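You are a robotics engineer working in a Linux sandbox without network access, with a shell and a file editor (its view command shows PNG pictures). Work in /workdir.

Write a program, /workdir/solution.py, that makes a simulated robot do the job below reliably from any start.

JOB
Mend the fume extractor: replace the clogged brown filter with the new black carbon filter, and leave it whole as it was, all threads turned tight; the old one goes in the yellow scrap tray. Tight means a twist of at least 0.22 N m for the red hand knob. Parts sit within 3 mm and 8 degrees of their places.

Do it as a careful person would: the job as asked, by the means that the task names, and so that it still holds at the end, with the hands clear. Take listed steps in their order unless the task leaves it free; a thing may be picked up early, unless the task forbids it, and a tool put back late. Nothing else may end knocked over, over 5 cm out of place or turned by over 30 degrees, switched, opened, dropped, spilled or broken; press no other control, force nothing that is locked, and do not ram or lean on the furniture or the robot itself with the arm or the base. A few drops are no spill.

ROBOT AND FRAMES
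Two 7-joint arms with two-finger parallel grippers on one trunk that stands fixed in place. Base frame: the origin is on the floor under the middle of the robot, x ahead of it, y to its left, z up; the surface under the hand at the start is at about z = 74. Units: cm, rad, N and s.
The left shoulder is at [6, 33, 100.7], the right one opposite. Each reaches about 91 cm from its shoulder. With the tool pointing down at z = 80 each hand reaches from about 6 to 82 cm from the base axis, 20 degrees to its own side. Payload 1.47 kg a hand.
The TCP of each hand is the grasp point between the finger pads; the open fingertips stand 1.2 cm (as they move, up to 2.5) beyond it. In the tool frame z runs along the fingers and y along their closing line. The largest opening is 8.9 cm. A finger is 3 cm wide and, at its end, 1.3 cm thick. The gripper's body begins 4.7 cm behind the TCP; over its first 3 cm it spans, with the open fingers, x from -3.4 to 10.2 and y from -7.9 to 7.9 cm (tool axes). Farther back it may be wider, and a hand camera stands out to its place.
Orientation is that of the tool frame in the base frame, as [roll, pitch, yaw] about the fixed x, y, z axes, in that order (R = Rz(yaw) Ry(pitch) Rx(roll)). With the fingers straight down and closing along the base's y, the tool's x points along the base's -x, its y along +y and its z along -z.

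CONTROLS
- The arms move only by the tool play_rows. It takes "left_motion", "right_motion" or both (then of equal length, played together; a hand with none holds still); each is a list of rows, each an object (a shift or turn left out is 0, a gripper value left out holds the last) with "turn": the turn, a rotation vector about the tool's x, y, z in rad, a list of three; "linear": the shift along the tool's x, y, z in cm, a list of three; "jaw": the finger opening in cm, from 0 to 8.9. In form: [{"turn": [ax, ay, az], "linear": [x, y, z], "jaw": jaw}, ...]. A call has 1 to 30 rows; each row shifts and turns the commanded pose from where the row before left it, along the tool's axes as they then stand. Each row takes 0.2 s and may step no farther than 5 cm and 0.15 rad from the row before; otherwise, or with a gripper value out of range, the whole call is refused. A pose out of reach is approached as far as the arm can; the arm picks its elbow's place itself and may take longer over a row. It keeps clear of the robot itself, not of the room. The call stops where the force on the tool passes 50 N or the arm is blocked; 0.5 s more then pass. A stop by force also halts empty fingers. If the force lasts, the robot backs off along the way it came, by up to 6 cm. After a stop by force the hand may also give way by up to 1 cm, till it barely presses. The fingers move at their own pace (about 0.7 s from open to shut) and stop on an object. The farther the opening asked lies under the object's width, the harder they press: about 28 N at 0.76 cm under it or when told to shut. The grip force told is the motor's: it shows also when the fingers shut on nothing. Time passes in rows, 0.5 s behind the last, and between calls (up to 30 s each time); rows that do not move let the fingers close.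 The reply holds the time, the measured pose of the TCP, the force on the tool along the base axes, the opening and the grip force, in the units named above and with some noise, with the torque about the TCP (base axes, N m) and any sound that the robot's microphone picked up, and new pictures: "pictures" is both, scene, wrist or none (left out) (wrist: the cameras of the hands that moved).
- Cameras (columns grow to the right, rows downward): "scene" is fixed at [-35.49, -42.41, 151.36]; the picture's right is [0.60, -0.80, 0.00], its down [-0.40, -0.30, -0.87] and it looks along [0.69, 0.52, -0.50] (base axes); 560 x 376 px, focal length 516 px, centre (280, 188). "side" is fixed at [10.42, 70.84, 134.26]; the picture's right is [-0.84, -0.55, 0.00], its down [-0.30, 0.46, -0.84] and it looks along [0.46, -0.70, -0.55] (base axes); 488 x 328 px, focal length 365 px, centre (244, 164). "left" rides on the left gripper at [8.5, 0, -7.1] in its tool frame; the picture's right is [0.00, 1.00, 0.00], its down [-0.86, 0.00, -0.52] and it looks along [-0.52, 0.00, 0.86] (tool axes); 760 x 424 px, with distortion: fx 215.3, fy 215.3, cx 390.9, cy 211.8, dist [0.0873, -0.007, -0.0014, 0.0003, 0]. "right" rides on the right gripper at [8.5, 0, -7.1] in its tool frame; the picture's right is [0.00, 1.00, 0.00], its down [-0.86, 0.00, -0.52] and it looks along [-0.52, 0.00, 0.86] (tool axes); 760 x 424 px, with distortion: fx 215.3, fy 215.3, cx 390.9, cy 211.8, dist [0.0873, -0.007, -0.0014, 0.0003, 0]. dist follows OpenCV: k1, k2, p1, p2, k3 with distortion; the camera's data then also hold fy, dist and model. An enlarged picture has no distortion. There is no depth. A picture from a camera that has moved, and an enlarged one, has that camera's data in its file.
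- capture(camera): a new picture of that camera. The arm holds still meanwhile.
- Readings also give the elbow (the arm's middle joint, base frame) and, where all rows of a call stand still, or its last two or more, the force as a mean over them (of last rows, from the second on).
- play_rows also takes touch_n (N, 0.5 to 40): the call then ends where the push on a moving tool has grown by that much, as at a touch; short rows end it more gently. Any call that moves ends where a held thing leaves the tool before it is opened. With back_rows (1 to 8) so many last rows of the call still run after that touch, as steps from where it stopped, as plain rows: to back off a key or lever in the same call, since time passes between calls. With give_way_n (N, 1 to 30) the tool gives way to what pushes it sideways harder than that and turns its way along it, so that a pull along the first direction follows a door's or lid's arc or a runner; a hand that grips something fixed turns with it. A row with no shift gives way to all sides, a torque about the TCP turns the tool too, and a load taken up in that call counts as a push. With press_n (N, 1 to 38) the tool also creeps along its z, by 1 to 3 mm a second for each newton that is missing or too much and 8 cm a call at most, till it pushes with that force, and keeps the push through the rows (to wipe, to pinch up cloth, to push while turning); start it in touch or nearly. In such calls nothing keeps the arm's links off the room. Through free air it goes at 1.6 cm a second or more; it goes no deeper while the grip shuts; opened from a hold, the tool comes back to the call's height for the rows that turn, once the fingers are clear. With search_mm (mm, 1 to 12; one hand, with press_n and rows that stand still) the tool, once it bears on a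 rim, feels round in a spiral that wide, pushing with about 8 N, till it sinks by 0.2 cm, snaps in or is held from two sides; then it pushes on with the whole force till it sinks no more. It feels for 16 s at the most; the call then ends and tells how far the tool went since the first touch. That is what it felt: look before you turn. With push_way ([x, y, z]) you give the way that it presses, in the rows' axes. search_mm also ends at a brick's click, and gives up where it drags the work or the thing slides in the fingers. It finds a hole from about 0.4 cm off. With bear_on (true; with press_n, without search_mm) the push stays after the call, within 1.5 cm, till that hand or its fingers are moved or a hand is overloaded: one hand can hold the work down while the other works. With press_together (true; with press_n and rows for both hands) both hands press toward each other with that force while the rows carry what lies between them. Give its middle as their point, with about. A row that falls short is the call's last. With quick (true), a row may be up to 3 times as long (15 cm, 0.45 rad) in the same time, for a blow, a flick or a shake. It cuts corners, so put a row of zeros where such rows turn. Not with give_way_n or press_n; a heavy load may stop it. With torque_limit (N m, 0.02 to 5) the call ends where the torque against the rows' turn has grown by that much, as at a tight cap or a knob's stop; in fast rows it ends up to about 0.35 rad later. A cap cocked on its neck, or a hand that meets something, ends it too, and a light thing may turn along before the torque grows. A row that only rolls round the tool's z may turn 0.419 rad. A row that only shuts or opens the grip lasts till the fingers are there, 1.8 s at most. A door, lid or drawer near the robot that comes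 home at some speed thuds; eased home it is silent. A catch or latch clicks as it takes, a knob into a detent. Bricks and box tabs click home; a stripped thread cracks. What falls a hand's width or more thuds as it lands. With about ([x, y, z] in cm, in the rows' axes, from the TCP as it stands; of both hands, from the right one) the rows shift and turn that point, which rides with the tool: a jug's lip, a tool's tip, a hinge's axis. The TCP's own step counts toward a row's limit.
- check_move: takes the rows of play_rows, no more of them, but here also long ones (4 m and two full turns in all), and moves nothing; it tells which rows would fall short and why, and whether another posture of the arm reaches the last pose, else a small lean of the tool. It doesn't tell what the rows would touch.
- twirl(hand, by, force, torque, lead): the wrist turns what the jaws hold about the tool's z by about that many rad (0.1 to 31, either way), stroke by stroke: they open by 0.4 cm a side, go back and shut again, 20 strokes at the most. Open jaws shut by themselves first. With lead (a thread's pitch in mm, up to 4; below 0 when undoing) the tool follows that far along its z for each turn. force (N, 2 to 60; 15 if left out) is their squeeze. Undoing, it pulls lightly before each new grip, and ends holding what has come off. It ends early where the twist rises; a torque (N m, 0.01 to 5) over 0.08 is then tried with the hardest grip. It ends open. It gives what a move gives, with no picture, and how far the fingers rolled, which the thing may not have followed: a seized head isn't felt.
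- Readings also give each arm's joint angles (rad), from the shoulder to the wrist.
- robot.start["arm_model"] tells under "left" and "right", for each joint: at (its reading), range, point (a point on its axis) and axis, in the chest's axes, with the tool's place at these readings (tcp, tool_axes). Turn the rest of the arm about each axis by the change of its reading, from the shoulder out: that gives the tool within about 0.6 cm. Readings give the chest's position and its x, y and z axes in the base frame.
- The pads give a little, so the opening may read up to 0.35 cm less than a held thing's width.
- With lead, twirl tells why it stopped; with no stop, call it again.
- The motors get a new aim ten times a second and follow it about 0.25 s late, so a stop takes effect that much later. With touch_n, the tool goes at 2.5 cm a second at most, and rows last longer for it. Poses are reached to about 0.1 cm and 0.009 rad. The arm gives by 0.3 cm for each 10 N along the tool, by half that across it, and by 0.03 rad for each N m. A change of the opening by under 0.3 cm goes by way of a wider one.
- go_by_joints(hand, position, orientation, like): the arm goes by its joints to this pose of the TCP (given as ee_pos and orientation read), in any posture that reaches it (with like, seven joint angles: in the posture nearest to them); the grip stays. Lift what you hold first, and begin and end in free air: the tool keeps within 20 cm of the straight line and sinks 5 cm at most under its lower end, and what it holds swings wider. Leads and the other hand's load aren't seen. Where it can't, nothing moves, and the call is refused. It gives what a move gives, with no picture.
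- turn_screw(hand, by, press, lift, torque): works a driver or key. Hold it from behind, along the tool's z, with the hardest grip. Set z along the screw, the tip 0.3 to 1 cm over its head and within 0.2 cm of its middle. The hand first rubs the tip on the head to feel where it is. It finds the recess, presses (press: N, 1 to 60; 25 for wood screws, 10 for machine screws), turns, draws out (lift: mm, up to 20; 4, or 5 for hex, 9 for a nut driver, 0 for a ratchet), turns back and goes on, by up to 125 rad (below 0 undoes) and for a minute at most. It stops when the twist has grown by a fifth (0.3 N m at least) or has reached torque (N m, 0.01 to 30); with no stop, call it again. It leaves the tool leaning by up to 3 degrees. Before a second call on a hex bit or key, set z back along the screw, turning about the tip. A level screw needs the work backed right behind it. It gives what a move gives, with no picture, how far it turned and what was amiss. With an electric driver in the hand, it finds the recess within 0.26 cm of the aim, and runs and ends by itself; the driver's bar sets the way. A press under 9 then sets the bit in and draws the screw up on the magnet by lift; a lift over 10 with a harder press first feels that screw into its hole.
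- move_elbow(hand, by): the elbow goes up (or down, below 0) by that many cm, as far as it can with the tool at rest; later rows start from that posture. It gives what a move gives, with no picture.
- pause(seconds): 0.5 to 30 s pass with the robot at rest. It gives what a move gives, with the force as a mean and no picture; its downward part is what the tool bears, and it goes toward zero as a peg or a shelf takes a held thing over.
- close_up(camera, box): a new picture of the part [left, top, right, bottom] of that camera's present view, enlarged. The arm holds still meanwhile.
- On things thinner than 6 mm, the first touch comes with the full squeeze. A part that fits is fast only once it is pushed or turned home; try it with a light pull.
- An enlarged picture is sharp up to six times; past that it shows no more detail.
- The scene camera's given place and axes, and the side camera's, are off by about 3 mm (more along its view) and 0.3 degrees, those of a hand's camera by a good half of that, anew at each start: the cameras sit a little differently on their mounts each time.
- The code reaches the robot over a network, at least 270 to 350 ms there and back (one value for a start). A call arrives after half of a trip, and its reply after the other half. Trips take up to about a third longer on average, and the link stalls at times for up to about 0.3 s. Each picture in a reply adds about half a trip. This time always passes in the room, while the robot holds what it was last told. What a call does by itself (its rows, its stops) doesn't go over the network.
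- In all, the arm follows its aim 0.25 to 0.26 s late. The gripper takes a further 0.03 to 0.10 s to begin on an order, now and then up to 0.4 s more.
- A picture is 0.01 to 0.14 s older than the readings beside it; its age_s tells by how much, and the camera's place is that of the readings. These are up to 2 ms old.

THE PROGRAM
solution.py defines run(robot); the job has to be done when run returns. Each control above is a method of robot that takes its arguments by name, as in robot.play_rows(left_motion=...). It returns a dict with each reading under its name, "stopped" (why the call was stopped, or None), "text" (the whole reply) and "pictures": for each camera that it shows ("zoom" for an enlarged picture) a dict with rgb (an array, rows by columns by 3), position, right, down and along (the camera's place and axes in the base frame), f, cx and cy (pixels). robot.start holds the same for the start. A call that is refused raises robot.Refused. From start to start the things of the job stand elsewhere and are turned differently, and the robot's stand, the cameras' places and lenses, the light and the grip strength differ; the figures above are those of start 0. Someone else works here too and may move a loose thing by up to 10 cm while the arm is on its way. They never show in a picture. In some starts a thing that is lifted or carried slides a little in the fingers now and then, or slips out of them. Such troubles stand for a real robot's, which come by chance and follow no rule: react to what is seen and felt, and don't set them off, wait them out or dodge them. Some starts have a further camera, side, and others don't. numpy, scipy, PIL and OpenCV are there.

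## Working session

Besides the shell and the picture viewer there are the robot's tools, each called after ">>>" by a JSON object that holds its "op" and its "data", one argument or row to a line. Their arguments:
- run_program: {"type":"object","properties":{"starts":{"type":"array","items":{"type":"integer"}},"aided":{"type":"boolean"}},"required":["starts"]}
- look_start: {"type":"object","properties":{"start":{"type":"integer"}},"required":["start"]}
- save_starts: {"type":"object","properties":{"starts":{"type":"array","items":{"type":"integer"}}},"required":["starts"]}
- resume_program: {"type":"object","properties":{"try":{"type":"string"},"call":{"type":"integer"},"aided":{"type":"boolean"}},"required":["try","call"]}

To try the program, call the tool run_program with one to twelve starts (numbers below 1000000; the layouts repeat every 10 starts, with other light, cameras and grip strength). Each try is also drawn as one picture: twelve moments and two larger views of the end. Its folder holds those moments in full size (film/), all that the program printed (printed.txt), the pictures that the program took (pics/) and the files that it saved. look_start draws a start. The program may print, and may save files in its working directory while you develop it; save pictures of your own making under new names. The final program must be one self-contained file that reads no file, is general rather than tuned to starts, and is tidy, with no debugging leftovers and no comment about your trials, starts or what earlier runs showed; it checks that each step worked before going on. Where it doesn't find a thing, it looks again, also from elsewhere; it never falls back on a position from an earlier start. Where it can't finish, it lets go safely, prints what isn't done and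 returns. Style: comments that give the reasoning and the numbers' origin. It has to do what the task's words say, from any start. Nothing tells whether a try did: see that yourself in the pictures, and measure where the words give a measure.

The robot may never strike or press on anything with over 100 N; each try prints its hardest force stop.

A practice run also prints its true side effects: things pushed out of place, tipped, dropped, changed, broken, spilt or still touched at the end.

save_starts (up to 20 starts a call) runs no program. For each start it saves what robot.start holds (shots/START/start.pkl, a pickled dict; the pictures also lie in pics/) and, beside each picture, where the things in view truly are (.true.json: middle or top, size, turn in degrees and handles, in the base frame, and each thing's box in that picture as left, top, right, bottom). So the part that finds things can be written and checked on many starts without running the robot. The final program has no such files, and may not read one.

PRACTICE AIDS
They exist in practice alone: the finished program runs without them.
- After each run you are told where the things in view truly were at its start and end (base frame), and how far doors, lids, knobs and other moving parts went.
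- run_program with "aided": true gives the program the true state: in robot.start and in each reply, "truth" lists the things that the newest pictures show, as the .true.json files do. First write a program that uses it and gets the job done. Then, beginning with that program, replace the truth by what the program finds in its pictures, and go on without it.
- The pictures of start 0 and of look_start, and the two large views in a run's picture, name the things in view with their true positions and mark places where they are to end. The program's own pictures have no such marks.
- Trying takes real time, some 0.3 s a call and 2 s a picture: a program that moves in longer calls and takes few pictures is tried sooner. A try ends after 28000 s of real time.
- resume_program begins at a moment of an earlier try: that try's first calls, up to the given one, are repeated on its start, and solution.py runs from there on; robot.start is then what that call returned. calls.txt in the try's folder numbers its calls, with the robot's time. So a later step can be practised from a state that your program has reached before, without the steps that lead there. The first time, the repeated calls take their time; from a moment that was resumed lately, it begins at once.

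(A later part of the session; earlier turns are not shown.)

>>> {"op": "run_program", "data": {
  "starts": [32,37,39],
  "aided": true
}}

```text
start 32: the program ran to its end; ended at 695 s after 312 calls; force stops 0; side effects: none; picture: runs/026_start32/film.png
truly, at the start (base frame, cm): black carbon filter middle [43.8, -11.2, 75.3], turned 147.0 degrees; wire guard middle [60.5, 6.0, 83.0], turned -90.0 degrees; red hand knob middle [60.5, 6.0, 85.5], turned -90.0 degrees; clogged brown filter middle [60.5, 6.0, 81.9], turned -90.0 degrees; fume scrap top [46.5, 22.5, 74.4], turned -90.0 degrees; yellow scrap tray middle [46.5, 22.5, 75.5], turned -90.0 degrees; brown probe block middle [39.7, -25.5, 75.2], turned -84.0 degrees; brown probe block middle [39.7, -30.3, 75.2], turned -90.0 degrees; brown probe block middle [39.7, -35.1, 75.2], turned -83.0 degrees; clear press plate middle [48.5, -35.0, 75.6], turned -90.0 degrees; white end stop middle [58.0, -28.0, 75.6], turned -90.0 degrees; brown probe block middle [39.7, -39.9, 75.2], turned -96.0 degrees
truly, at the end (base frame, cm): black carbon filter middle [43.9, -11.3, 75.3], turned 147.0 degrees; wire guard middle [60.5, 6.0, 83.0], turned -90.0 degrees; red hand knob middle [17.4, -7.5, 5.6], turned 61.0 degrees; clogged brown filter middle [60.5, 6.0, 81.9], turned -90.0 degrees; fume scrap top [46.5, 22.5, 74.4], turned -90.0 degrees; yellow scrap tray middle [46.5, 22.5, 75.5], turned -90.0 degrees; leaflet middle [85.6, 4.2, 87.3], turned -81.0 degrees
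EXC Unfinished('the red hand knob is not to be found within reach of either hand')

start 37: the program ran to its end; ended at 486 s after 220 calls; force stops 0; side effects: fume knob on the floor; picture: runs/026_start37/film.png
truly, at the start (base frame, cm): black carbon filter middle [45.7, -9.6, 75.3], turned 133.0 degrees; wire guard middle [60.5, -4.0, 83.0], turned -90.0 degrees; red hand knob middle [60.5, -4.0, 85.5], turned -90.0 degrees; clogged brown filter middle [60.5, -4.0, 81.9], turned -90.0 degrees; fume scrap top [46.5, 12.5, 74.4], turned -90.0 degrees; brown probe block middle [39.7, -35.5, 75.2], turned -84.0 degrees; brown probe block middle [39.7, -40.3, 75.2], turned -90.0 degrees; yellow scrap tray middle [46.5, 12.5, 75.5], turned -90.0 degrees; white end stop middle [58.0, -38.0, 75.6], turned -90.0 degrees; clear press plate middle [48.5, -45.0, 75.6], turned -90.0 degrees; brown probe block middle [39.7, -45.1, 75.2], turned -83.0 degrees; brown probe block middle [39.7, -49.9, 75.2], turned -96.0 degrees; white end stop middle [66.2, -39.0, 75.6], turned 90.0 degrees; brown probe block middle [39.7, -54.7, 75.2], turned -89.0 degrees
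truly, at the end (base frame, cm): black carbon filter middle [47.4, -19.2, 75.3], turned 132.0 degrees; wire guard middle [60.5, -4.0, 83.0], turned -90.0 degrees; red hand knob middle [11.5, 23.7, 1.0], turned 92.0 degrees; clogged brown filter middle [60.5, -4.0, 81.9], turned -90.0 degrees; fume scrap top [46.4, 12.5, 74.4], turned -90.0 degrees; yellow scrap tray middle [46.4, 12.5, 75.5], turned -90.0 degrees; leaflet middle [87.3, -5.1, 87.3], turned -78.0 degrees; brown probe block middle [39.7, -45.1, 75.2], turned -83.0 degrees; brown probe block middle [39.7, -40.3, 75.2], turned -90.0 degrees; brown probe block middle [39.7, -49.9, 75.2], turned -96.0 degrees; brown probe block middle [39.7, -35.5, 75.2], turned -84.0 degrees; brown probe block middle [39.7, -54.7, 75.2], turned -89.0 degrees; brown probe block middle [39.7, -59.5, 75.2], turned -92.0 degrees; clear press plate middle [48.5, -45.0, 75.6], turned -90.0 degrees
EXC Unfinished('the red hand knob is not to be found within reach of either hand')

start 39: the program ran to its end; ended at 776 s after 357 calls; force stops 0; side effects: none; picture: runs/026_start39/film.png
truly, at the start (base frame, cm): black carbon filter middle [51.6, -22.7, 75.3], turned 94.0 degrees; wire guard middle [60.5, -4.0, 83.0], turned -90.0 degrees; red hand knob middle [60.5, -4.0, 85.5], turned -90.0 degrees; clogged brown filter middle [60.5, -4.0, 81.9], turned -90.0 degrees; fume scrap top [46.5, 12.5, 74.4], turned -90.0 degrees; brown probe block middle [39.7, -35.5, 75.2], turned -84.0 degrees; brown probe block middle [39.7, -40.3, 75.2], turned -90.0 degrees; yellow scrap tray middle [46.5, 12.5, 75.5], turned -90.0 degrees; white end stop middle [58.0, -38.0, 75.6], turned -90.0 degrees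; brown probe block middle [39.7, -45.1, 75.2], turned -83.0 degrees; clear press plate middle [48.5, -45.0, 75.6], turned -90.0 degrees; brown probe block middle [39.7, -49.9, 75.2], turned -96.0 degrees; white end stop middle [66.2, -39.0, 75.6], turned 90.0 degrees
truly, at the end (base frame, cm): black carbon filter middle [51.6, -22.7, 75.3], turned 94.0 degrees; wire guard middle [60.5, -4.0, 83.0], turned -90.0 degrees; red hand knob middle [43.9, -16.0, 75.0], turned 2.0 degrees; clogged brown filter middle [60.5, -4.0, 81.9], turned -90.0 degrees; fume scrap top [46.5, 12.5, 74.4], turned -90.0 degrees; brown probe block middle [39.7, -35.5, 75.2], turned -84.0 degrees; brown probe block middle [39.7, -40.3, 75.2], turned -90.0 degrees; white end stop middle [58.0, -38.0, 75.6], turned -90.0 degrees; yellow scrap tray middle [46.5, 12.5, 75.5], turned -90.0 degrees; clear press plate middle [48.5, -45.0, 75.6], turned -90.0 degrees; brown probe block middle [39.7, -45.1, 75.2], turned -83.0 degrees; white end stop middle [66.2, -39.0, 75.6], turned 90.0 degrees; brown probe block middle [39.7, -49.9, 75.2], turned -96.0 degrees; leaflet middle [83.6, -10.2, 87.3], turned -108.0 degrees; brown probe block middle [39.7, -54.7, 75.2], turned -89.0 degrees; brown probe block middle [39.7, -59.5, 75.2], turned -92.0 degrees
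```

```bash
cd /workdir && for s in 32 37 39; do echo == $s; cat runs/026_start$s/res.txt; grep -n "Trying\|setup" runs/026_start$s/trace.txt | cut -c1-90; done
```

```text
== 32
0 n95 at [-0. 17.  1.] tilt 180 -> ok 107s tilt 0
1 n187 at [-14.   1.   1.] tilt 0 -> ok 12s tilt 0
2 n220 at [ -6. -16.   1.] tilt 180
57:Trying again: the red hand knob is not in place yet.
83:setup the load did not get where it was sent
125:Trying again: the red hand knob slipped out of the fingers.
== 37
0 n83 at [-0. 18.  1.] tilt 0 -> ok 27s tilt 0
1 n161 at [-49.  28. -73.] tilt 0
== 39
0 n89 at [  1. -14.   1.] tilt 0 -> ok 26s tilt 0
1 n131 at [-2. 13.  1.] tilt 180 -> ok 180s tilt 0
2 n272 at [-14.   3.   1.] tilt 0 -> ok 14s tilt 0
3 n305 at [-4. 14.  1.] tilt 0 -> ok 19s tilt 0
4 n350 at [-17. -12.   1.] tilt 0 -> ok 12s tilt 0
76:Trying again: the red hand knob slipped out of the fingers.
101:Trying again: the red hand knob is not in place yet.
131:setup the load did not get where it was sent
177:setup the load did not get where it was sent
```

```bash
cd /workdir && ls && cat build.sh && ./build.sh && cmp solution.py final.py && wc -l solution.py && sed -n 60,135p runs/026_start32/trace.txt
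```

```text
__pycache__
a.txt
aided.py
aided2.py
b.txt
build.sh
cfg.py
dev.py
dims.py
drop.py
e.py
ed.py
ex1.py
ex2.py
ex3.py
ex4.py
ex5.py
ex6.py
final.py
final_A.py
final_old.py
final_prev.py
lib0.py
lib1.py
logs.py
m.png
mk15.py
mont.py
p1.py
p1_v2.py
p1_v3.py
p1_v4.py
p1_v5.py
p1_v6.py
p1_v7.py
p2.py
p2_v2.py
p2_v3.py
p2_v4.py
p2_v5.py
p2_v6.py
p2_v7.py
pics
rect.py
rp.py
runs
shots
showlog.py
solution.py
start0
t10.py
t11.py
t12.py
t13.py
t14.py
t15.py
t16.py
t2.py
t3.py
t4.py
t5.py
t6.py
t7.py
t8.py
t9.py
tab.py
tv.py
v0.py
vw.py
#!/bin/sh
# build.sh [extra files...]
cd /workdir; cat p1.py p2.py > final.py; cat final.py "$@" > solution.py; python3 -m py_compile solution.py
1456 solution.py
133  382.6 survey tray [46.51 22.71 74.09] 90 [46.5, 22.5, 75.5]
135  385.7 see red hand knob [44.96  3.93 75.94] tilt 89.6 spin 80  TRUE [45.0, 3.9, 75.8] 90 -180.0
136  385.7 grasp [45.   4.7 77.5] tool tilt 17 toward 90 cam 90 clear 1.0
140  400.8 see red hand knob [45.    3.92 75.88] tilt 90.0 spin 74  TRUE [45.0, 3.9, 75.8] 90 -180.0
140  400.8 pick red hand knob
141  400.8 grasp [45.   4.7 77.4] tool tilt 17 toward 90 cam 90 clear 0.9
   147  410.4 play_ [45.02, 4.7, 77.42] F [0.2, 0.5, 0.6] gap 3.48 j [0.3, 0.3, 0.3, 2.3, 0.5, 0.4, 1.7] 
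149  411.8 check_grip held [-1.21 -0.02  2.07] [44.97  3.93 77.83] tilt 90.2 spin 74  TRUE [45.0, 4.0, 77.8] 90 -180.0
149  411.8 park
   153  421.5 play_ [43.55, 4.42, 76.4] F [0.7, 0.1, 1.4] gap 3.48 j [2.3, 1.4, -1.1, 2.6, 0.1, -0.3, 1.7] stopped in row 12 (left hand): the force on the tool changed by as much as was asked; the commanded pose now l
   154  422.8 play_ [43.5, 4.45, 76.38] F [-0.8, 0.3, 1.0] gap 4.77 j [2.3, 1.4, -1.1, 2.6, 0.1, -0.3, 1.7] 
155  425.6 set_down [45.00951674  4.49052306 74.09151101] True
156  425.6 scan red hand knob 1.00 [44.81  4.4  75.07] tilt 0.4 spin -15  TRUE [44.8, 4.4, 75.0] 0 45.0
156  425.6 see red hand knob [44.81  4.4  75.07] tilt 0.4 spin -15  TRUE [44.8, 4.4, 75.0] 0 45.0
156  425.6 let_go
160  437.8 see red hand knob [44.83  4.4  75.13] tilt 0.5 spin -15  TRUE [44.8, 4.4, 75.0] 0 45.0
161  437.8 grasp [44.8  4.4 77. ] tool tilt 0 toward -180 cam -165 clear 1.4
163  444.8 see red hand knob [44.83  4.41 75.07] tilt 0.4 spin -15  TRUE [44.8, 4.4, 75.0] 0 45.0
163  444.8 pick red hand knob
164  444.8 grasp [44.8  4.4 77. ] tool tilt 0 toward -180 cam -165 clear 1.4
   171  456.0 play_ [44.8, 4.41, 77.06] F [-1.5, 1.2, 0.4] gap 3.59 j [0.3, 0.8, 0.5, 1.5, 2.7, -0.9, 1.2] 
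173  457.4 check_grip held [-0.06  0.02  2.98] [44.81  4.4  77.02] tilt 0.0 spin -15  TRUE [44.8, 4.4, 77.0] 1 45.0
      check left hand would fall short: row 5, 6, 7, 8 (row 5: joint 6 at its end (1 is at the shoulder); short by 0.8 cm 
setup the load did not get where it was sent
176  463.3 let_go
176  463.3 park
   180  469.6 play_ [46.95, 7.4, 77.03] F [0.2, 0.6, -0.4] gap 3.59 j [0.2, 0.9, 0.6, 1.5, 2.6, -0.9, 1.2] stopped in row 12 (left hand): the force on the tool changed by as much as was asked; the commanded pose now l
   181  470.9 play_ [46.94, 7.39, 77.02] F [0.5, -0.1, -0.4] gap 4.8 j [0.2, 0.9, 0.6, 1.5, 2.6, -1.0, 1.2] 
182  472.8 set_down [47.00951674  7.49052306 74.09151101] True
   186  483.8 go_by [47.52, 5.89, 104.17] F [0.0, -0.1, 0.3] gap 4.8 j [0.3, 0.1, 0.3, 1.8, -0.0, 1.3, -2.2] 
DROP 1 n187 at [-14.   1.   1.] tilt 0
187  483.8 bring red hand knob
187  483.8 let_go
189  485.6 scan black filter 1.00 [ 43.9  -11.37  75.12] tilt 1.3 spin 1  TRUE [43.9, -11.3, 75.3] 0 147.0
189  485.6 survey tray [46.51 22.72 74.09] 0 [46.5, 22.5, 75.5]
191  488.6 see red hand knob [46.94  7.44 75.11] tilt 0.0 spin -15  TRUE [46.9, 7.4, 75.0] 0 45.0
192  488.6 grasp [46.9  7.4 77. ] tool tilt 0 toward -180 cam -165 clear 1.4
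194  495.6 see red hand knob [46.94  7.41 75.09] tilt 0.0 spin -15  TRUE [46.9, 7.4, 75.0] 0 45.0
194  495.6 let_go
198  501.4 see red hand knob [46.94  7.39 75.11] tilt 0.0 spin -15  TRUE [46.9, 7.4, 75.0] 0 45.0
199  501.4 grasp [46.9  7.4 77. ] tool tilt 0 toward -180 cam -165 clear 1.4
201  508.3 see red hand knob [46.96  7.41 75.08] tilt 0.0 spin -15  TRUE [46.9, 7.4, 75.0] 0 45.0
201  508.3 pick red hand knob
202  508.3 grasp [47.   7.4 77. ] tool tilt 0 toward -180 cam -165 clear 1.4
   209  519.5 play_ [46.91, 7.44, 77.0] F [0.0, 0.0, 1.0] gap 3.6 j [0.3, 0.4, 0.3, 2.2, -0.2, 0.6, -2.2] 
211  521.0 check_grip held [-0.1   0.02  2.95] [46.91  7.35 77.04] tilt 0.0 spin -15  TRUE [46.9, 7.3, 77.0] 1 45.0
   215  528.4 play_ [48.67, -8.4, 81.77] F [-0.5, -0.2, -0.3] gap 4.8 j [0.5, 0.6, 0.3, 1.7, -0.2, 0.9, -1.9] 
216  531.3 let_go
DROP 2 n220 at [ -6. -16.   1.] tilt 180
220  537.2 bring red hand knob
220  537.2 let_go
222  539.0 scan black filter 1.00 [ 43.89 -11.36  75.12] tilt 1.2 spin -1  TRUE [43.9, -11.3, 75.3] 0 147.0
222  539.0 survey tray [46.51 22.71 74.09] 90 [46.5, 22.5, 75.5]
224  542.0 scan red hand knob 
224  542.0 see red hand knob None
226  544.3 scan red hand knob 0.81 [ 54.51 -10.34  74.33] tilt 177.8 spin -142  TRUE [54.2, -10.0, 75.0] 180 107.0
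228  548.7 see red hand knob [ 54.21 -10.09  75.01] tilt 179.2 spin 103  TRUE [54.2, -10.0, 75.0] 180 107.0
229  548.7 grasp [ 53.8 -10.2  77.1] tool tilt 17 toward -165 cam -165 clear 1.2
232  557.8 see red hand knob [ 54.24 -10.01  75.02] tilt 179.2 spin -133  TRUE [54.2, -10.0, 75.0] 180 107.0
232  557.8 pick red hand knob
233  557.8 grasp [ 53.8 -10.1  77.1] tool tilt 17 toward -165 cam -165 clear 1.2
   238  566.5 play_ [53.82, -10.14, 77.11] F [-0.2, 0.3, 0.2] gap 3.62 j [0.7, 0.8, 0.2, 1.6, -0.6, 0.7, -1.7] 
240  568.0 check_grip held [-0.01  0.    1.11] [54.21 -9.97 77.02] tilt 180.0 spin -59  TRUE [54.2, -10.0, 77.0] 180 107.0
240  568.0 park
   249  579.1 play_ [45.85, 1.0, 81.35] F [-0.7, 0.2, -2.1] gap 0.0 j [1.3, 1.1, -0.6, 1.1, -0.2, 1.8, 2.0] stopped in row 1 (left hand): the held thing left the tool; the commanded pose is now the measured one
Trying again: the red hand knob slipped out of the fingers.
249  579.1 let_go
   250  580.6 play_ [45.88, 1.0, 81.38] F [0.3, -0.3, 0.3] gap 4.81 j [1.3, 1.1, -0.6, 1.1, -0.2, 1.8, 2.0] 
255  592.4 scan black filter 1.00 [ 43.86 -11.39  75.11] tilt 1.3 spin 0  TRUE [43.9, -11.3, 75.3] 0 147.0
255  592.4 survey tray [46.51 22.71 74.09] 90 [46.5, 22.5, 75.5]
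257  596.2 scan red hand knob 
257  596.2 see red hand knob None
259  599.3 scan red hand knob 
260  599.3 scan red hand knob 
261  599.3 scan red hand knob 
263  605.8 scan red hand knob 0.58 [80.2  19.92 76.96] tilt 14.1 spin -21  TRUE [17.4, -7.5, 5.6] 0 61.0
```

>>> {"op": "run_program", "data": {
  "starts": [112,113,114,115,116,117,118,119,120,121,122,123]
}}

```text
start 112: the program ran to its end; ended at 653 s after 206 calls; force stops 0; side effects: none; picture: runs/027_start112/film.png
truly, at the start (base frame, cm): black carbon filter middle [43.8, -11.2, 75.3], turned 147.0 degrees; wire guard middle [60.5, 6.0, 83.0], turned -90.0 degrees; red hand knob middle [60.5, 6.0, 85.5], turned -90.0 degrees; clogged brown filter middle [60.5, 6.0, 81.9], turned -90.0 degrees; fume scrap top [46.5, 22.5, 74.4], turned -90.0 degrees; brown probe block middle [39.7, -25.5, 75.2], turned -84.0 degrees; yellow scrap tray middle [46.5, 22.5, 75.5], turned -90.0 degrees; brown probe block middle [39.7, -30.3, 75.2], turned -90.0 degrees; brown probe block middle [39.7, -35.1, 75.2], turned -83.0 degrees; clear press plate middle [48.5, -35.0, 75.6], turned -90.0 degrees; white end stop middle [58.0, -28.0, 75.6], turned -90.0 degrees
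truly, at the end (base frame, cm): black carbon filter middle [60.6, 6.0, 81.9], turned 153.0 degrees; wire guard middle [60.4, 5.9, 83.0], turned -90.0 degrees; red hand knob middle [60.5, 6.0, 85.4], turned 55.0 degrees; clogged brown filter middle [46.5, 22.7, 75.7], turned -93.0 degrees; fume scrap top [46.5, 22.5, 74.4], turned -90.0 degrees; yellow scrap tray middle [46.5, 22.5, 75.5], turned -90.0 degrees; brown probe block middle [39.7, -44.7, 75.2], turned -89.0 degrees; brown probe block middle [39.7, -49.5, 75.2], turned -92.0 degrees; brown probe block middle [39.7, -39.9, 75.2], turned -96.0 degrees; brown probe block middle [39.7, -35.1, 75.2], turned -83.0 degrees; brown probe block middle [39.7, -30.3, 75.2], turned -90.0 degrees; clear press plate middle [48.5, -35.0, 75.6], turned -90.0 degrees; sample strip middle [48.5, -56.5, 75.5], turned -90.0 degrees; brown probe block middle [39.7, -25.5, 75.2], turned -84.0 degrees; leaflet middle [85.6, 4.2, 87.3], turned -81.0 degrees
Done: the black filter is in, the knob is tight and the brown filter lies in the tray.

start 113: the program ran to its end; ended at 649 s after 206 calls; force stops 0; side effects: none; picture: runs/027_start113/film.png
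truly, at the start (base frame, cm): black carbon filter middle [46.8, -7.8, 75.3], turned -49.0 degrees; wire guard middle [55.5, 6.0, 83.0], turned -90.0 degrees; red hand knob middle [55.5, 6.0, 85.5], turned -90.0 degrees; clogged brown filter middle [55.5, 6.0, 81.9], turned -90.0 degrees; fume scrap top [41.5, 22.5, 74.4], turned -90.0 degrees; yellow scrap tray middle [41.5, 22.5, 75.5], turned -90.0 degrees; brown probe block middle [34.7, -25.5, 75.2], turned -84.0 degrees; brown probe block middle [34.7, -30.3, 75.2], turned -90.0 degrees; white end stop middle [53.0, -28.0, 75.6], turned -90.0 degrees; clear press plate middle [43.5, -35.0, 75.6], turned -90.0 degrees; brown probe block middle [34.7, -35.1, 75.2], turned -83.0 degrees
truly, at the end (base frame, cm): black carbon filter middle [55.6, 6.0, 81.9], turned -48.0 degrees; wire guard middle [55.4, 5.9, 83.0], turned -91.0 degrees; red hand knob middle [55.5, 6.0, 85.4], turned 53.0 degrees; clogged brown filter middle [41.6, 22.4, 75.7], turned -93.0 degrees; fume scrap top [41.5, 22.5, 74.4], turned -90.0 degrees; yellow scrap tray middle [41.5, 22.5, 75.5], turned -90.0 degrees; brown probe block middle [34.7, -44.7, 75.2], turned -89.0 degrees; brown probe block middle [34.7, -49.5, 75.2], turned -92.0 degrees; brown probe block middle [34.7, -39.9, 75.2], turned -96.0 degrees; brown probe block middle [34.7, -35.1, 75.2], turned -83.0 degrees; leaflet middle [76.1, 8.0, 87.3], turned -84.0 degrees; brown probe block middle [34.7, -30.3, 75.2], turned -90.0 degrees; clear press plate middle [43.5, -35.0, 75.6], turned -90.0 degrees; sample strip middle [43.5, -56.5, 75.5], turned -90.0 degrees; brown probe block middle [34.7, -25.5, 75.2], turned -84.0 degrees
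Done: the black filter is in, the knob is tight and the brown filter lies in the tray.

start 114: the program ran to its end; ended at 825 s after 277 calls; force stops 1, the hardest at 50 N; side effects: none; picture: runs/027_start114/film.png
truly, at the start (base frame, cm): black carbon filter middle [55.6, -19.8, 75.3], turned 151.0 degrees; wire guard middle [65.5, -4.0, 83.0], turned -90.0 degrees; red hand knob middle [65.5, -4.0, 85.5], turned -90.0 degrees; clogged brown filter middle [65.5, -4.0, 81.9], turned -90.0 degrees; fume scrap top [51.5, 12.5, 74.4], turned -90.0 degrees; yellow scrap tray middle [51.5, 12.5, 75.5], turned -90.0 degrees; brown probe block middle [44.7, -35.5, 75.2], turned -84.0 degrees
truly, at the end (base frame, cm): black carbon filter middle [65.6, -4.0, 81.9], turned 149.0 degrees; wire guard middle [65.5, -4.1, 83.0], turned -90.0 degrees; red hand knob middle [65.5, -4.0, 85.4], turned -131.0 degrees; clogged brown filter middle [51.4, 12.6, 75.7], turned -87.0 degrees; fume scrap top [51.5, 12.5, 74.4], turned -90.0 degrees; yellow scrap tray middle [51.5, 12.5, 75.5], turned -90.0 degrees; leaflet middle [86.6, -7.7, 87.3], turned -101.0 degrees; brown probe block middle [44.7, -35.5, 75.2], turned -84.0 degrees
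Trying again: the wire guard slipped out of the fingers.
Trying again: the hand was stopped on its way.
Trying again: the wire guard slipped out of the fingers.
Done: the black filter is in, the knob is tight and the brown filter lies in the tray.

start 115: the program ran to its end; ended at 677 s after 222 calls; force stops 0; side effects: none; picture: runs/027_start115/film.png
truly, at the start (base frame, cm): black carbon filter middle [52.7, 1.2, 75.3], turned 111.0 degrees; wire guard middle [65.5, 11.0, 83.0], turned -90.0 degrees; red hand knob middle [65.5, 11.0, 85.5], turned -90.0 degrees; clogged brown filter middle [65.5, 11.0, 81.9], turned -90.0 degrees; fume scrap top [51.5, 27.5, 74.4], turned -90.0 degrees; brown probe block middle [44.7, -20.5, 75.2], turned -84.0 degrees; brown probe block middle [44.7, -25.3, 75.2], turned -90.0 degrees; brown probe block middle [44.7, -30.1, 75.2], turned -83.0 degrees; yellow scrap tray middle [51.5, 27.5, 75.5], turned -90.0 degrees; clear press plate middle [53.5, -30.0, 75.6], turned -90.0 degrees
truly, at the end (base frame, cm): black carbon filter middle [65.5, 11.0, 81.9], turned 116.0 degrees; wire guard middle [65.4, 11.0, 83.0], turned -90.0 degrees; red hand knob middle [65.5, 11.0, 85.4], turned 58.0 degrees; clogged brown filter middle [51.7, 27.5, 75.7], turned -93.0 degrees; fume scrap top [51.5, 27.5, 74.4], turned -90.0 degrees; yellow scrap tray middle [51.5, 27.5, 75.5], turned -90.0 degrees; leaflet middle [85.2, 5.3, 87.3], turned -96.0 degrees; brown probe block middle [44.7, -44.5, 75.2], turned -92.0 degrees; brown probe block middle [44.7, -39.7, 75.2], turned -89.0 degrees; brown probe block middle [44.7, -34.9, 75.2], turned -96.0 degrees; brown probe block middle [44.7, -30.1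, 75.2], turned -83.0 degrees; brown probe block middle [44.7, -20.5, 75.2], turned -84.0 degrees; sample strip middle [53.5, -51.5, 75.5], turned -90.0 degrees; brown probe block middle [44.7, -25.3, 75.2], turned -90.0 degrees
Done: the black filter is in, the knob is tight and the brown filter lies in the tray.

start 116: the program ran to its end; ended at 667 s after 224 calls; force stops 0; side effects: none; picture: runs/027_start116/film.png
truly, at the start (base frame, cm): black carbon filter middle [42.8, -2.3, 75.3], turned 72.0 degrees; wire guard middle [55.5, 6.0, 83.0], turned -90.0 degrees; red hand knob middle [55.5, 6.0, 85.5], turned -90.0 degrees; clogged brown filter middle [55.5, 6.0, 81.9], turned -90.0 degrees; fume scrap top [41.5, 22.5, 74.4], turned -90.0 degrees; yellow scrap tray middle [41.5, 22.5, 75.5], turned -90.0 degrees; brown probe block middle [34.7, -25.5, 75.2], turned -84.0 degrees; white end stop middle [53.0, -28.0, 75.6], turned -90.0 degrees
truly, at the end (base frame, cm): black carbon filter middle [55.5, 6.1, 81.9], turned 73.0 degrees; wire guard middle [55.4, 6.0, 83.0], turned -90.0 degrees; red hand knob middle [55.5, 6.0, 85.4], turned 15.0 degrees; clogged brown filter middle [41.6, 22.7, 75.7], turned -92.0 degrees; fume scrap top [41.5, 22.5, 74.4], turned -90.0 degrees; yellow scrap tray middle [41.5, 22.5, 75.5], turned -90.0 degrees; brown probe block middle [34.7, -44.7, 75.2], turned -89.0 degrees; brown probe block middle [34.7, -49.5, 75.2], turned -92.0 degrees; brown probe block middle [34.7, -39.9, 75.2], turned -96.0 degrees; brown probe block middle [34.7, -35.1, 75.2], turned -83.0 degrees; brown probe block middle [34.7, -30.3, 75.2], turned -90.0 degrees; clear press plate middle [43.5, -35.0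, 75.6], turned -90.0 degrees; sample strip middle [43.5, -56.5, 75.5], turned -90.0 degrees; leaflet middle [78.2, 5.1, 87.3], turned -89.0 degrees; brown probe block middle [34.7, -25.5, 75.2], turned -84.0 degrees
Done: the black filter is in, the knob is tight and the brown filter lies in the tray.

start 117: the program ran to its end; ended at 662 s after 213 calls; force stops 0; side effects: none; picture: runs/027_start117/film.png
truly, at the start (base frame, cm): black carbon filter middle [45.7, -9.6, 75.3], turned 133.0 degrees; wire guard middle [60.5, -4.0, 83.0], turned -90.0 degrees; red hand knob middle [60.5, -4.0, 85.5], turned -90.0 degrees; clogged brown filter middle [60.5, -4.0, 81.9], turned -90.0 degrees; fume scrap top [46.5, 12.5, 74.4], turned -90.0 degrees; yellow scrap tray middle [46.5, 12.5, 75.5], turned -90.0 degrees; brown probe block middle [39.7, -35.5, 75.2], turned -84.0 degrees; brown probe block middle [39.7, -40.3, 75.2], turned -90.0 degrees
truly, at the end (base frame, cm): black carbon filter middle [60.5, -4.0, 81.9], turned 117.0 degrees; wire guard middle [60.4, -4.0, 83.0], turned -90.0 degrees; red hand knob middle [60.5, -4.0, 85.4], turned -129.0 degrees; clogged brown filter middle [46.6, 12.6, 75.7], turned -88.0 degrees; fume scrap top [46.5, 12.5, 74.4], turned -90.0 degrees; yellow scrap tray middle [46.5, 12.5, 75.5], turned -90.0 degrees; brown probe block middle [39.7, -35.5, 75.2], turned -84.0 degrees; leaflet middle [87.3, -5.1, 87.3], turned -78.0 degrees
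Done: the black filter is in, the knob is tight and the brown filter lies in the tray.

start 118: the program ran to its end; ended at 675 s after 218 calls; force stops 0; side effects: none; picture: runs/027_start118/film.png
truly, at the start (base frame, cm): black carbon filter middle [43.0, -20.6, 75.3], turned 82.0 degrees; wire guard middle [60.5, -9.0, 83.0], turned -90.0 degrees; red hand knob middle [60.5, -9.0, 85.5], turned -90.0 degrees; clogged brown filter middle [60.5, -9.0, 81.9], turned -90.0 degrees; fume scrap top [46.5, 7.5, 74.4], turned -90.0 degrees; brown probe block middle [39.7, -40.5, 75.2], turned -84.0 degrees; brown probe block middle [39.7, -45.3, 75.2], turned -90.0 degrees; brown probe block middle [39.7, -50.1, 75.2], turned -83.0 degrees; yellow scrap tray middle [46.5, 7.5, 75.5], turned -90.0 degrees; clear press plate middle [48.5, -50.0, 75.6], turned -90.0 degrees; white end stop middle [58.0, -43.0, 75.6], turned -90.0 degrees; brown probe block middle [39.7, -54.9, 75.2], turned -96.0 degrees
truly, at the end (base frame, cm): black carbon filter middle [60.5, -9.0, 81.9], turned 81.0 degrees; wire guard middle [60.6, -9.0, 83.0], turned -90.0 degrees; red hand knob middle [60.5, -9.0, 85.4], turned -140.0 degrees; clogged brown filter middle [46.5, 7.5, 75.7], turned -88.0 degrees; fume scrap top [46.5, 7.5, 74.4], turned -90.0 degrees; yellow scrap tray middle [46.5, 7.5, 75.5], turned -90.0 degrees; leaflet middle [79.8, -17.8, 87.3], turned -89.0 degrees; brown probe block middle [39.7, -40.5, 75.2], turned -84.0 degrees
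Done: the black filter is in, the knob is tight and the brown filter lies in the tray.

start 119: the program ran to its end; ended at 645 s after 206 calls; force stops 0; side effects: none; picture: runs/027_start119/film.png
truly, at the start (base frame, cm): black carbon filter middle [51.6, -22.7, 75.3], turned 94.0 degrees; wire guard middle [60.5, -4.0, 83.0], turned -90.0 degrees; red hand knob middle [60.5, -4.0, 85.5], turned -90.0 degrees; clogged brown filter middle [60.5, -4.0, 81.9], turned -90.0 degrees; fume scrap top [46.5, 12.5, 74.4], turned -90.0 degrees; yellow scrap tray middle [46.5, 12.5, 75.5], turned -90.0 degrees; brown probe block middle [39.7, -35.5, 75.2], turned -84.0 degrees; brown probe block middle [39.7, -40.3, 75.2], turned -90.0 degrees
truly, at the end (base frame, cm): black carbon filter middle [60.6, -4.0, 81.9], turned 92.0 degrees; wire guard middle [60.6, -4.0, 83.0], turned -90.0 degrees; red hand knob middle [60.5, -4.0, 85.4], turned -131.0 degrees; clogged brown filter middle [46.6, 12.7, 75.7], turned -88.0 degrees; fume scrap top [46.5, 12.5, 74.4], turned -90.0 degrees; yellow scrap tray middle [46.5, 12.5, 75.5], turned -90.0 degrees; leaflet middle [83.6, -10.2, 87.3], turned -108.0 degrees; brown probe block middle [39.7, -35.5, 75.2], turned -84.0 degrees
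Done: the black filter is in, the knob is tight and the brown filter lies in the tray.

start 120: the program ran to its end; ended at 701 s after 249 calls; force stops 0; side effects: none; picture: runs/027_start120/film.png
truly, at the start (base frame, cm): black carbon filter middle [47.7, -1.9, 75.3], turned 130.0 degrees; wire guard middle [60.5, 11.0, 83.0], turned -90.0 degrees; red hand knob middle [60.5, 11.0, 85.5], turned -90.0 degrees; clogged brown filter middle [60.5, 11.0, 81.9], turned -90.0 degrees; fume scrap top [46.5, 27.5, 74.4], turned -90.0 degrees; brown probe block middle [39.7, -20.5, 75.2], turned -84.0 degrees; brown probe block middle [39.7, -25.3, 75.2], turned -90.0 degrees; yellow scrap tray middle [46.5, 27.5, 75.5], turned -90.0 degrees; brown probe block middle [39.7, -30.1, 75.2], turned -83.0 degrees; clear press plate middle [48.5, -30.0, 75.6], turned -90.0 degrees; white end stop middle [58.0, -23.0, 75.6], turned -90.0 degrees; brown probe block middle [39.7, -34.9, 75.2], turned -96.0 degrees; brown probe block middle [39.7, -39.7, 75.2], turned -89.0 degrees; white end stop middle [66.2, -24.0, 75.6], turned 90.0 degrees
truly, at the end (base frame, cm): black carbon filter middle [60.6, 11.0, 81.9], turned 132.0 degrees; wire guard middle [60.5, 10.9, 83.0], turned -90.0 degrees; red hand knob middle [60.5, 11.0, 85.4], turned 47.0 degrees; clogged brown filter middle [46.5, 27.7, 75.7], turned -92.0 degrees; fume scrap top [46.5, 27.5, 74.4], turned -90.0 degrees; yellow scrap tray middle [46.5, 27.5, 75.5], turned -90.0 degrees; brown probe block middle [39.7, -44.5, 75.2], turned -92.0 degrees; brown probe block middle [39.7, -39.7, 75.2], turned -89.0 degrees; brown probe block middle [39.7, -34.9, 75.2], turned -96.0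 degrees; leaflet middle [82.0, 10.9, 87.3], turned -102.0 degrees; brown probe block middle [39.7, -30.1, 75.2], turned -83.0 degrees; sample strip middle [48.5, -51.5, 75.5], turned -90.0 degrees; brown probe block middle [39.7, -25.3, 75.2], turned -90.0 degrees; brown probe block middle [39.7, -20.5, 75.2], turned -84.0 degrees; clear press plate middle [48.5, -30.0, 75.6], turned -90.0 degrees
Trying again: the wire guard slipped out of the fingers.
Done: the black filter is in, the knob is tight and the brown filter lies in the tray.

start 121: the program ran to its end; ended at 681 s after 206 calls; force stops 0; side effects: none; picture: runs/027_start121/film.png
truly, at the start (base frame, cm): black carbon filter middle [42.2, -21.0, 75.3], turned 21.0 degrees; wire guard middle [55.5, -4.0, 83.0], turned -90.0 degrees; red hand knob middle [55.5, -4.0, 85.5], turned -90.0 degrees; clogged brown filter middle [55.5, -4.0, 81.9], turned -90.0 degrees; fume scrap top [41.5, 12.5, 74.4], turned -90.0 degrees; yellow scrap tray middle [41.5, 12.5, 75.5], turned -90.0 degrees; brown probe block middle [34.7, -35.5, 75.2], turned -84.0 degrees; brown probe block middle [34.7, -40.3, 75.2], turned -90.0 degrees; white end stop middle [53.0, -38.0, 75.6], turned -90.0 degrees; brown probe block middle [34.7, -45.1, 75.2], turned -83.0 degrees; clear press plate middle [43.5, -45.0, 75.6], turned -90.0 degrees
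truly, at the end (base frame, cm): black carbon filter middle [55.6, -4.0, 81.9], turned 18.0 degrees; wire guard middle [55.6, -4.0, 83.0], turned -90.0 degrees; red hand knob middle [55.5, -4.0, 85.4], turned -143.0 degrees; clogged brown filter middle [41.5, 12.5, 75.7], turned -88.0 degrees; fume scrap top [41.5, 12.5, 74.4], turned -90.0 degrees; yellow scrap tray middle [41.5, 12.5, 75.5], turned -90.0 degrees; leaflet middle [79.0, -10.9, 87.3], turned -96.0 degrees; brown probe block middle [34.7, -35.5, 75.2], turned -84.0 degrees
Done: the black filter is in, the knob is tight and the brown filter lies in the tray.

start 122: the program ran to its end; ended at 648 s after 210 calls; force stops 0; side effects: none; picture: runs/027_start122/film.png
truly, at the start (base frame, cm): black carbon filter middle [43.8, -11.2, 75.3], turned 147.0 degrees; wire guard middle [60.5, 6.0, 83.0], turned -90.0 degrees; red hand knob middle [60.5, 6.0, 85.5], turned -90.0 degrees; clogged brown filter middle [60.5, 6.0, 81.9], turned -90.0 degrees; fume scrap top [46.5, 22.5, 74.4], turned -90.0 degrees; brown probe block middle [39.7, -25.5, 75.2], turned -84.0 degrees; yellow scrap tray middle [46.5, 22.5, 75.5], turned -90.0 degrees; brown probe block middle [39.7, -30.3, 75.2], turned -90.0 degrees; brown probe block middle [39.7, -35.1, 75.2], turned -83.0 degrees; white end stop middle [58.0, -28.0, 75.6], turned -90.0 degrees
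truly, at the end (base frame, cm): black carbon filter middle [60.6, 6.0, 81.9], turned 148.0 degrees; wire guard middle [60.5, 5.9, 83.0], turned -90.0 degrees; red hand knob middle [60.5, 6.0, 85.4], turned 39.0 degrees; clogged brown filter middle [46.5, 22.7, 75.7], turned -92.0 degrees; fume scrap top [46.5, 22.5, 74.4], turned -90.0 degrees; yellow scrap tray middle [46.5, 22.5, 75.5], turned -90.0 degrees; brown probe block middle [39.7, -44.7, 75.2], turned -89.0 degrees; brown probe block middle [39.7, -49.5, 75.2], turned -92.0 degrees; brown probe block middle [39.7, -39.9, 75.2], turned -96.0 degrees; brown probe block middle [39.7, -35.1, 75.2], turned -83.0 degrees; brown probe block middle [39.7, -30.3, 75.2], turned -90.0 degrees; clear press plate middle [48.5, -35.0, 75.6], turned -90.0 degrees; sample strip middle [48.5, -56.5, 75.5], turned -90.0 degrees; brown probe block middle [39.7, -25.5, 75.2], turned -84.0 degrees; leaflet middle [85.6, 4.2, 87.3], turned -81.0 degrees
Done: the black filter is in, the knob is tight and the brown filter lies in the tray.

start 123: the program ran to its end; ended at 684 s after 230 calls; force stops 0; side effects: none; picture: runs/027_start123/film.png
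truly, at the start (base frame, cm): black carbon filter middle [46.8, -7.8, 75.3], turned -49.0 degrees; wire guard middle [55.5, 6.0, 83.0], turned -90.0 degrees; red hand knob middle [55.5, 6.0, 85.5], turned -90.0 degrees; clogged brown filter middle [55.5, 6.0, 81.9], turned -90.0 degrees; fume scrap top [41.5, 22.5, 74.4], turned -90.0 degrees; yellow scrap tray middle [41.5, 22.5, 75.5], turned -90.0 degrees; brown probe block middle [34.7, -25.5, 75.2], turned -84.0 degrees; brown probe block middle [34.7, -30.3, 75.2], turned -90.0 degrees; white end stop middle [53.0, -28.0, 75.6], turned -90.0 degrees; brown probe block middle [34.7, -35.1, 75.2], turned -83.0 degrees; clear press plate middle [43.5, -35.0, 75.6], turned -90.0 degrees; brown probe block middle [34.7, -39.9, 75.2], turned -96.0 degrees; white end stop middle [61.2, -29.0, 75.6], turned 90.0 degrees
truly, at the end (base frame, cm): black carbon filter middle [55.6, 6.0, 81.9], turned -48.0 degrees; wire guard middle [55.6, 5.9, 83.0], turned -91.0 degrees; red hand knob middle [55.5, 6.0, 85.4], turned 46.0 degrees; clogged brown filter middle [41.2, 22.5, 75.7], turned -93.0 degrees; fume scrap top [41.5, 22.5, 74.4], turned -90.0 degrees; yellow scrap tray middle [41.5, 22.5, 75.5], turned -90.0 degrees; brown probe block middle [34.7, -44.7, 75.2], turned -89.0 degrees; brown probe block middle [34.7, -49.5, 75.2], turned -92.0 degrees; brown probe block middle [34.7, -39.9, 75.2], turned -96.0 degrees; brown probe block middle [34.7, -35.1, 75.2], turned -83.0 degrees; leaflet middle [76.1, 8.0, 87.3], turned -84.0 degrees; brown probe block middle [34.7, -30.3, 75.2], turned -90.0 degrees; clear press plate middle [43.5, -35.0, 75.6], turned -90.0 degrees; sample strip middle [43.5, -56.5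, 75.5], turned -90.0 degrees; brown probe block middle [34.7, -25.5, 75.2], turned -84.0 degrees
Trying again: the wire guard slipped out of the fingers.
Done: the black filter is in, the knob is tight and the brown filter lies in the tray.
```

View /workdir/runs/027_start114/film.png

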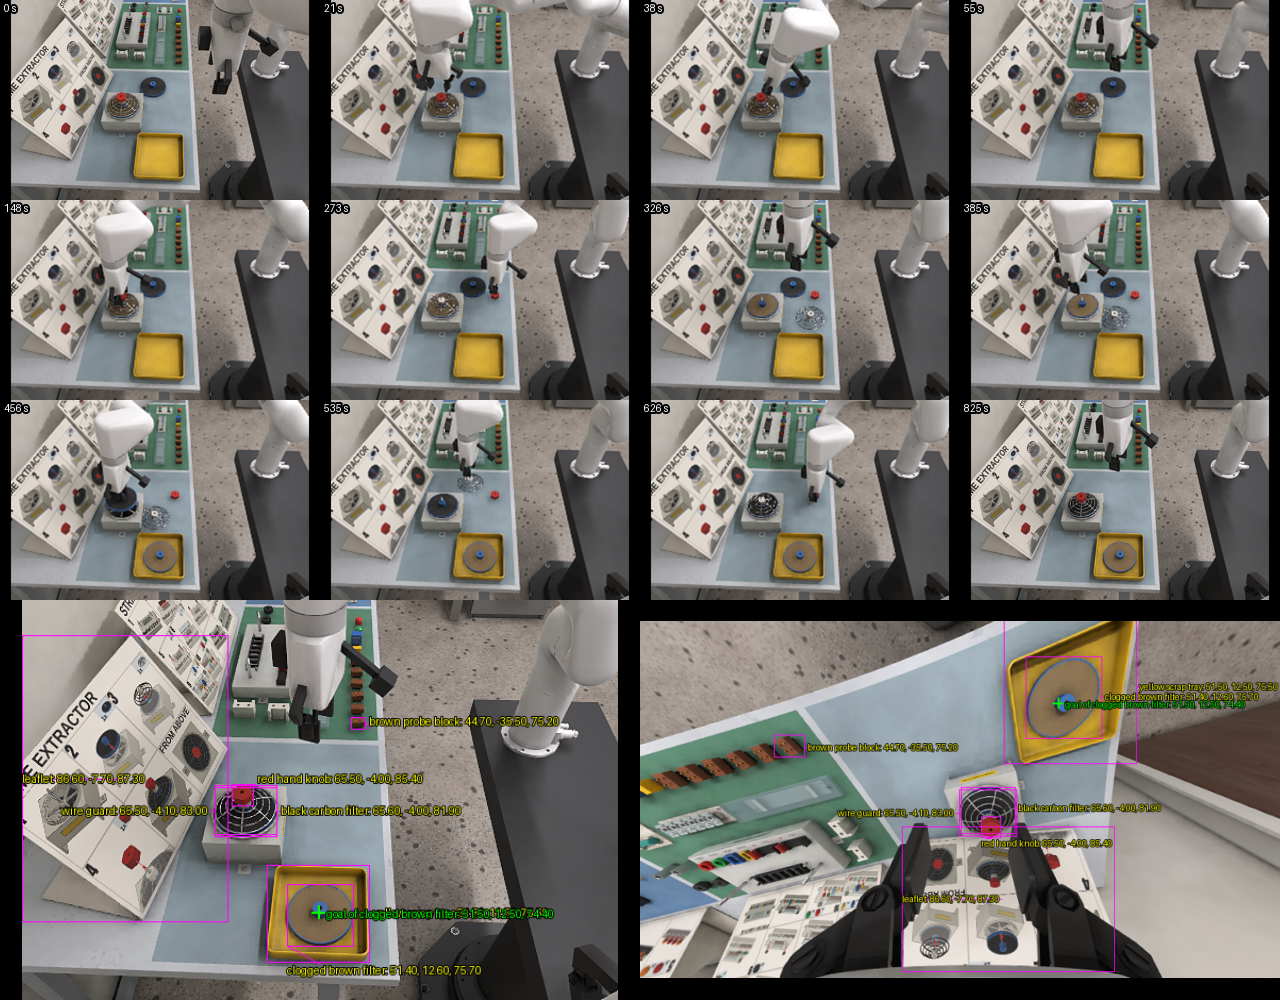

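```bash
cd /workdir && ls runs/027_start114 runs/027_start114/film && ls runs/027_start114/pics | wc -l && cut -c1-260 runs/027_start114/calls.txt | sed -n 1,20p; grep -n -i "stop" runs/027_start114/calls.txt | cut -c1-300 | head -40
```

```text
runs/027_start114:
calls.txt
film
film.png
pics
printed.txt
solution.py

runs/027_start114/film:
00_0s.png
01_21s.png
02_38s.png
03_55s.png
04_148s.png
05_273s.png
06_326s.png
07_385s.png
08_456s.png
09_535s.png
10_626s.png
11_825s.png
164
1 0.3 s capture
2 0.9 s close_up
3 4.5 s play_rows
4 7.1 s play_rows
5 7.5 s capture
6 8.2 s close_up
7 10.1 s play_rows
8 12.1 s play_rows
9 13.3 s play_rows
10 13.7 s close_up
11 15.7 s play_rows
12 16.8 s play_rows
13 17.2 s close_up
14 21.0 s play_rows
15 22.2 s play_rows
16 22.5 s close_up
17 26.4 s play_rows
18 27.5 s play_rows
19 28.0 s close_up
20 31.8 s play_rows
```

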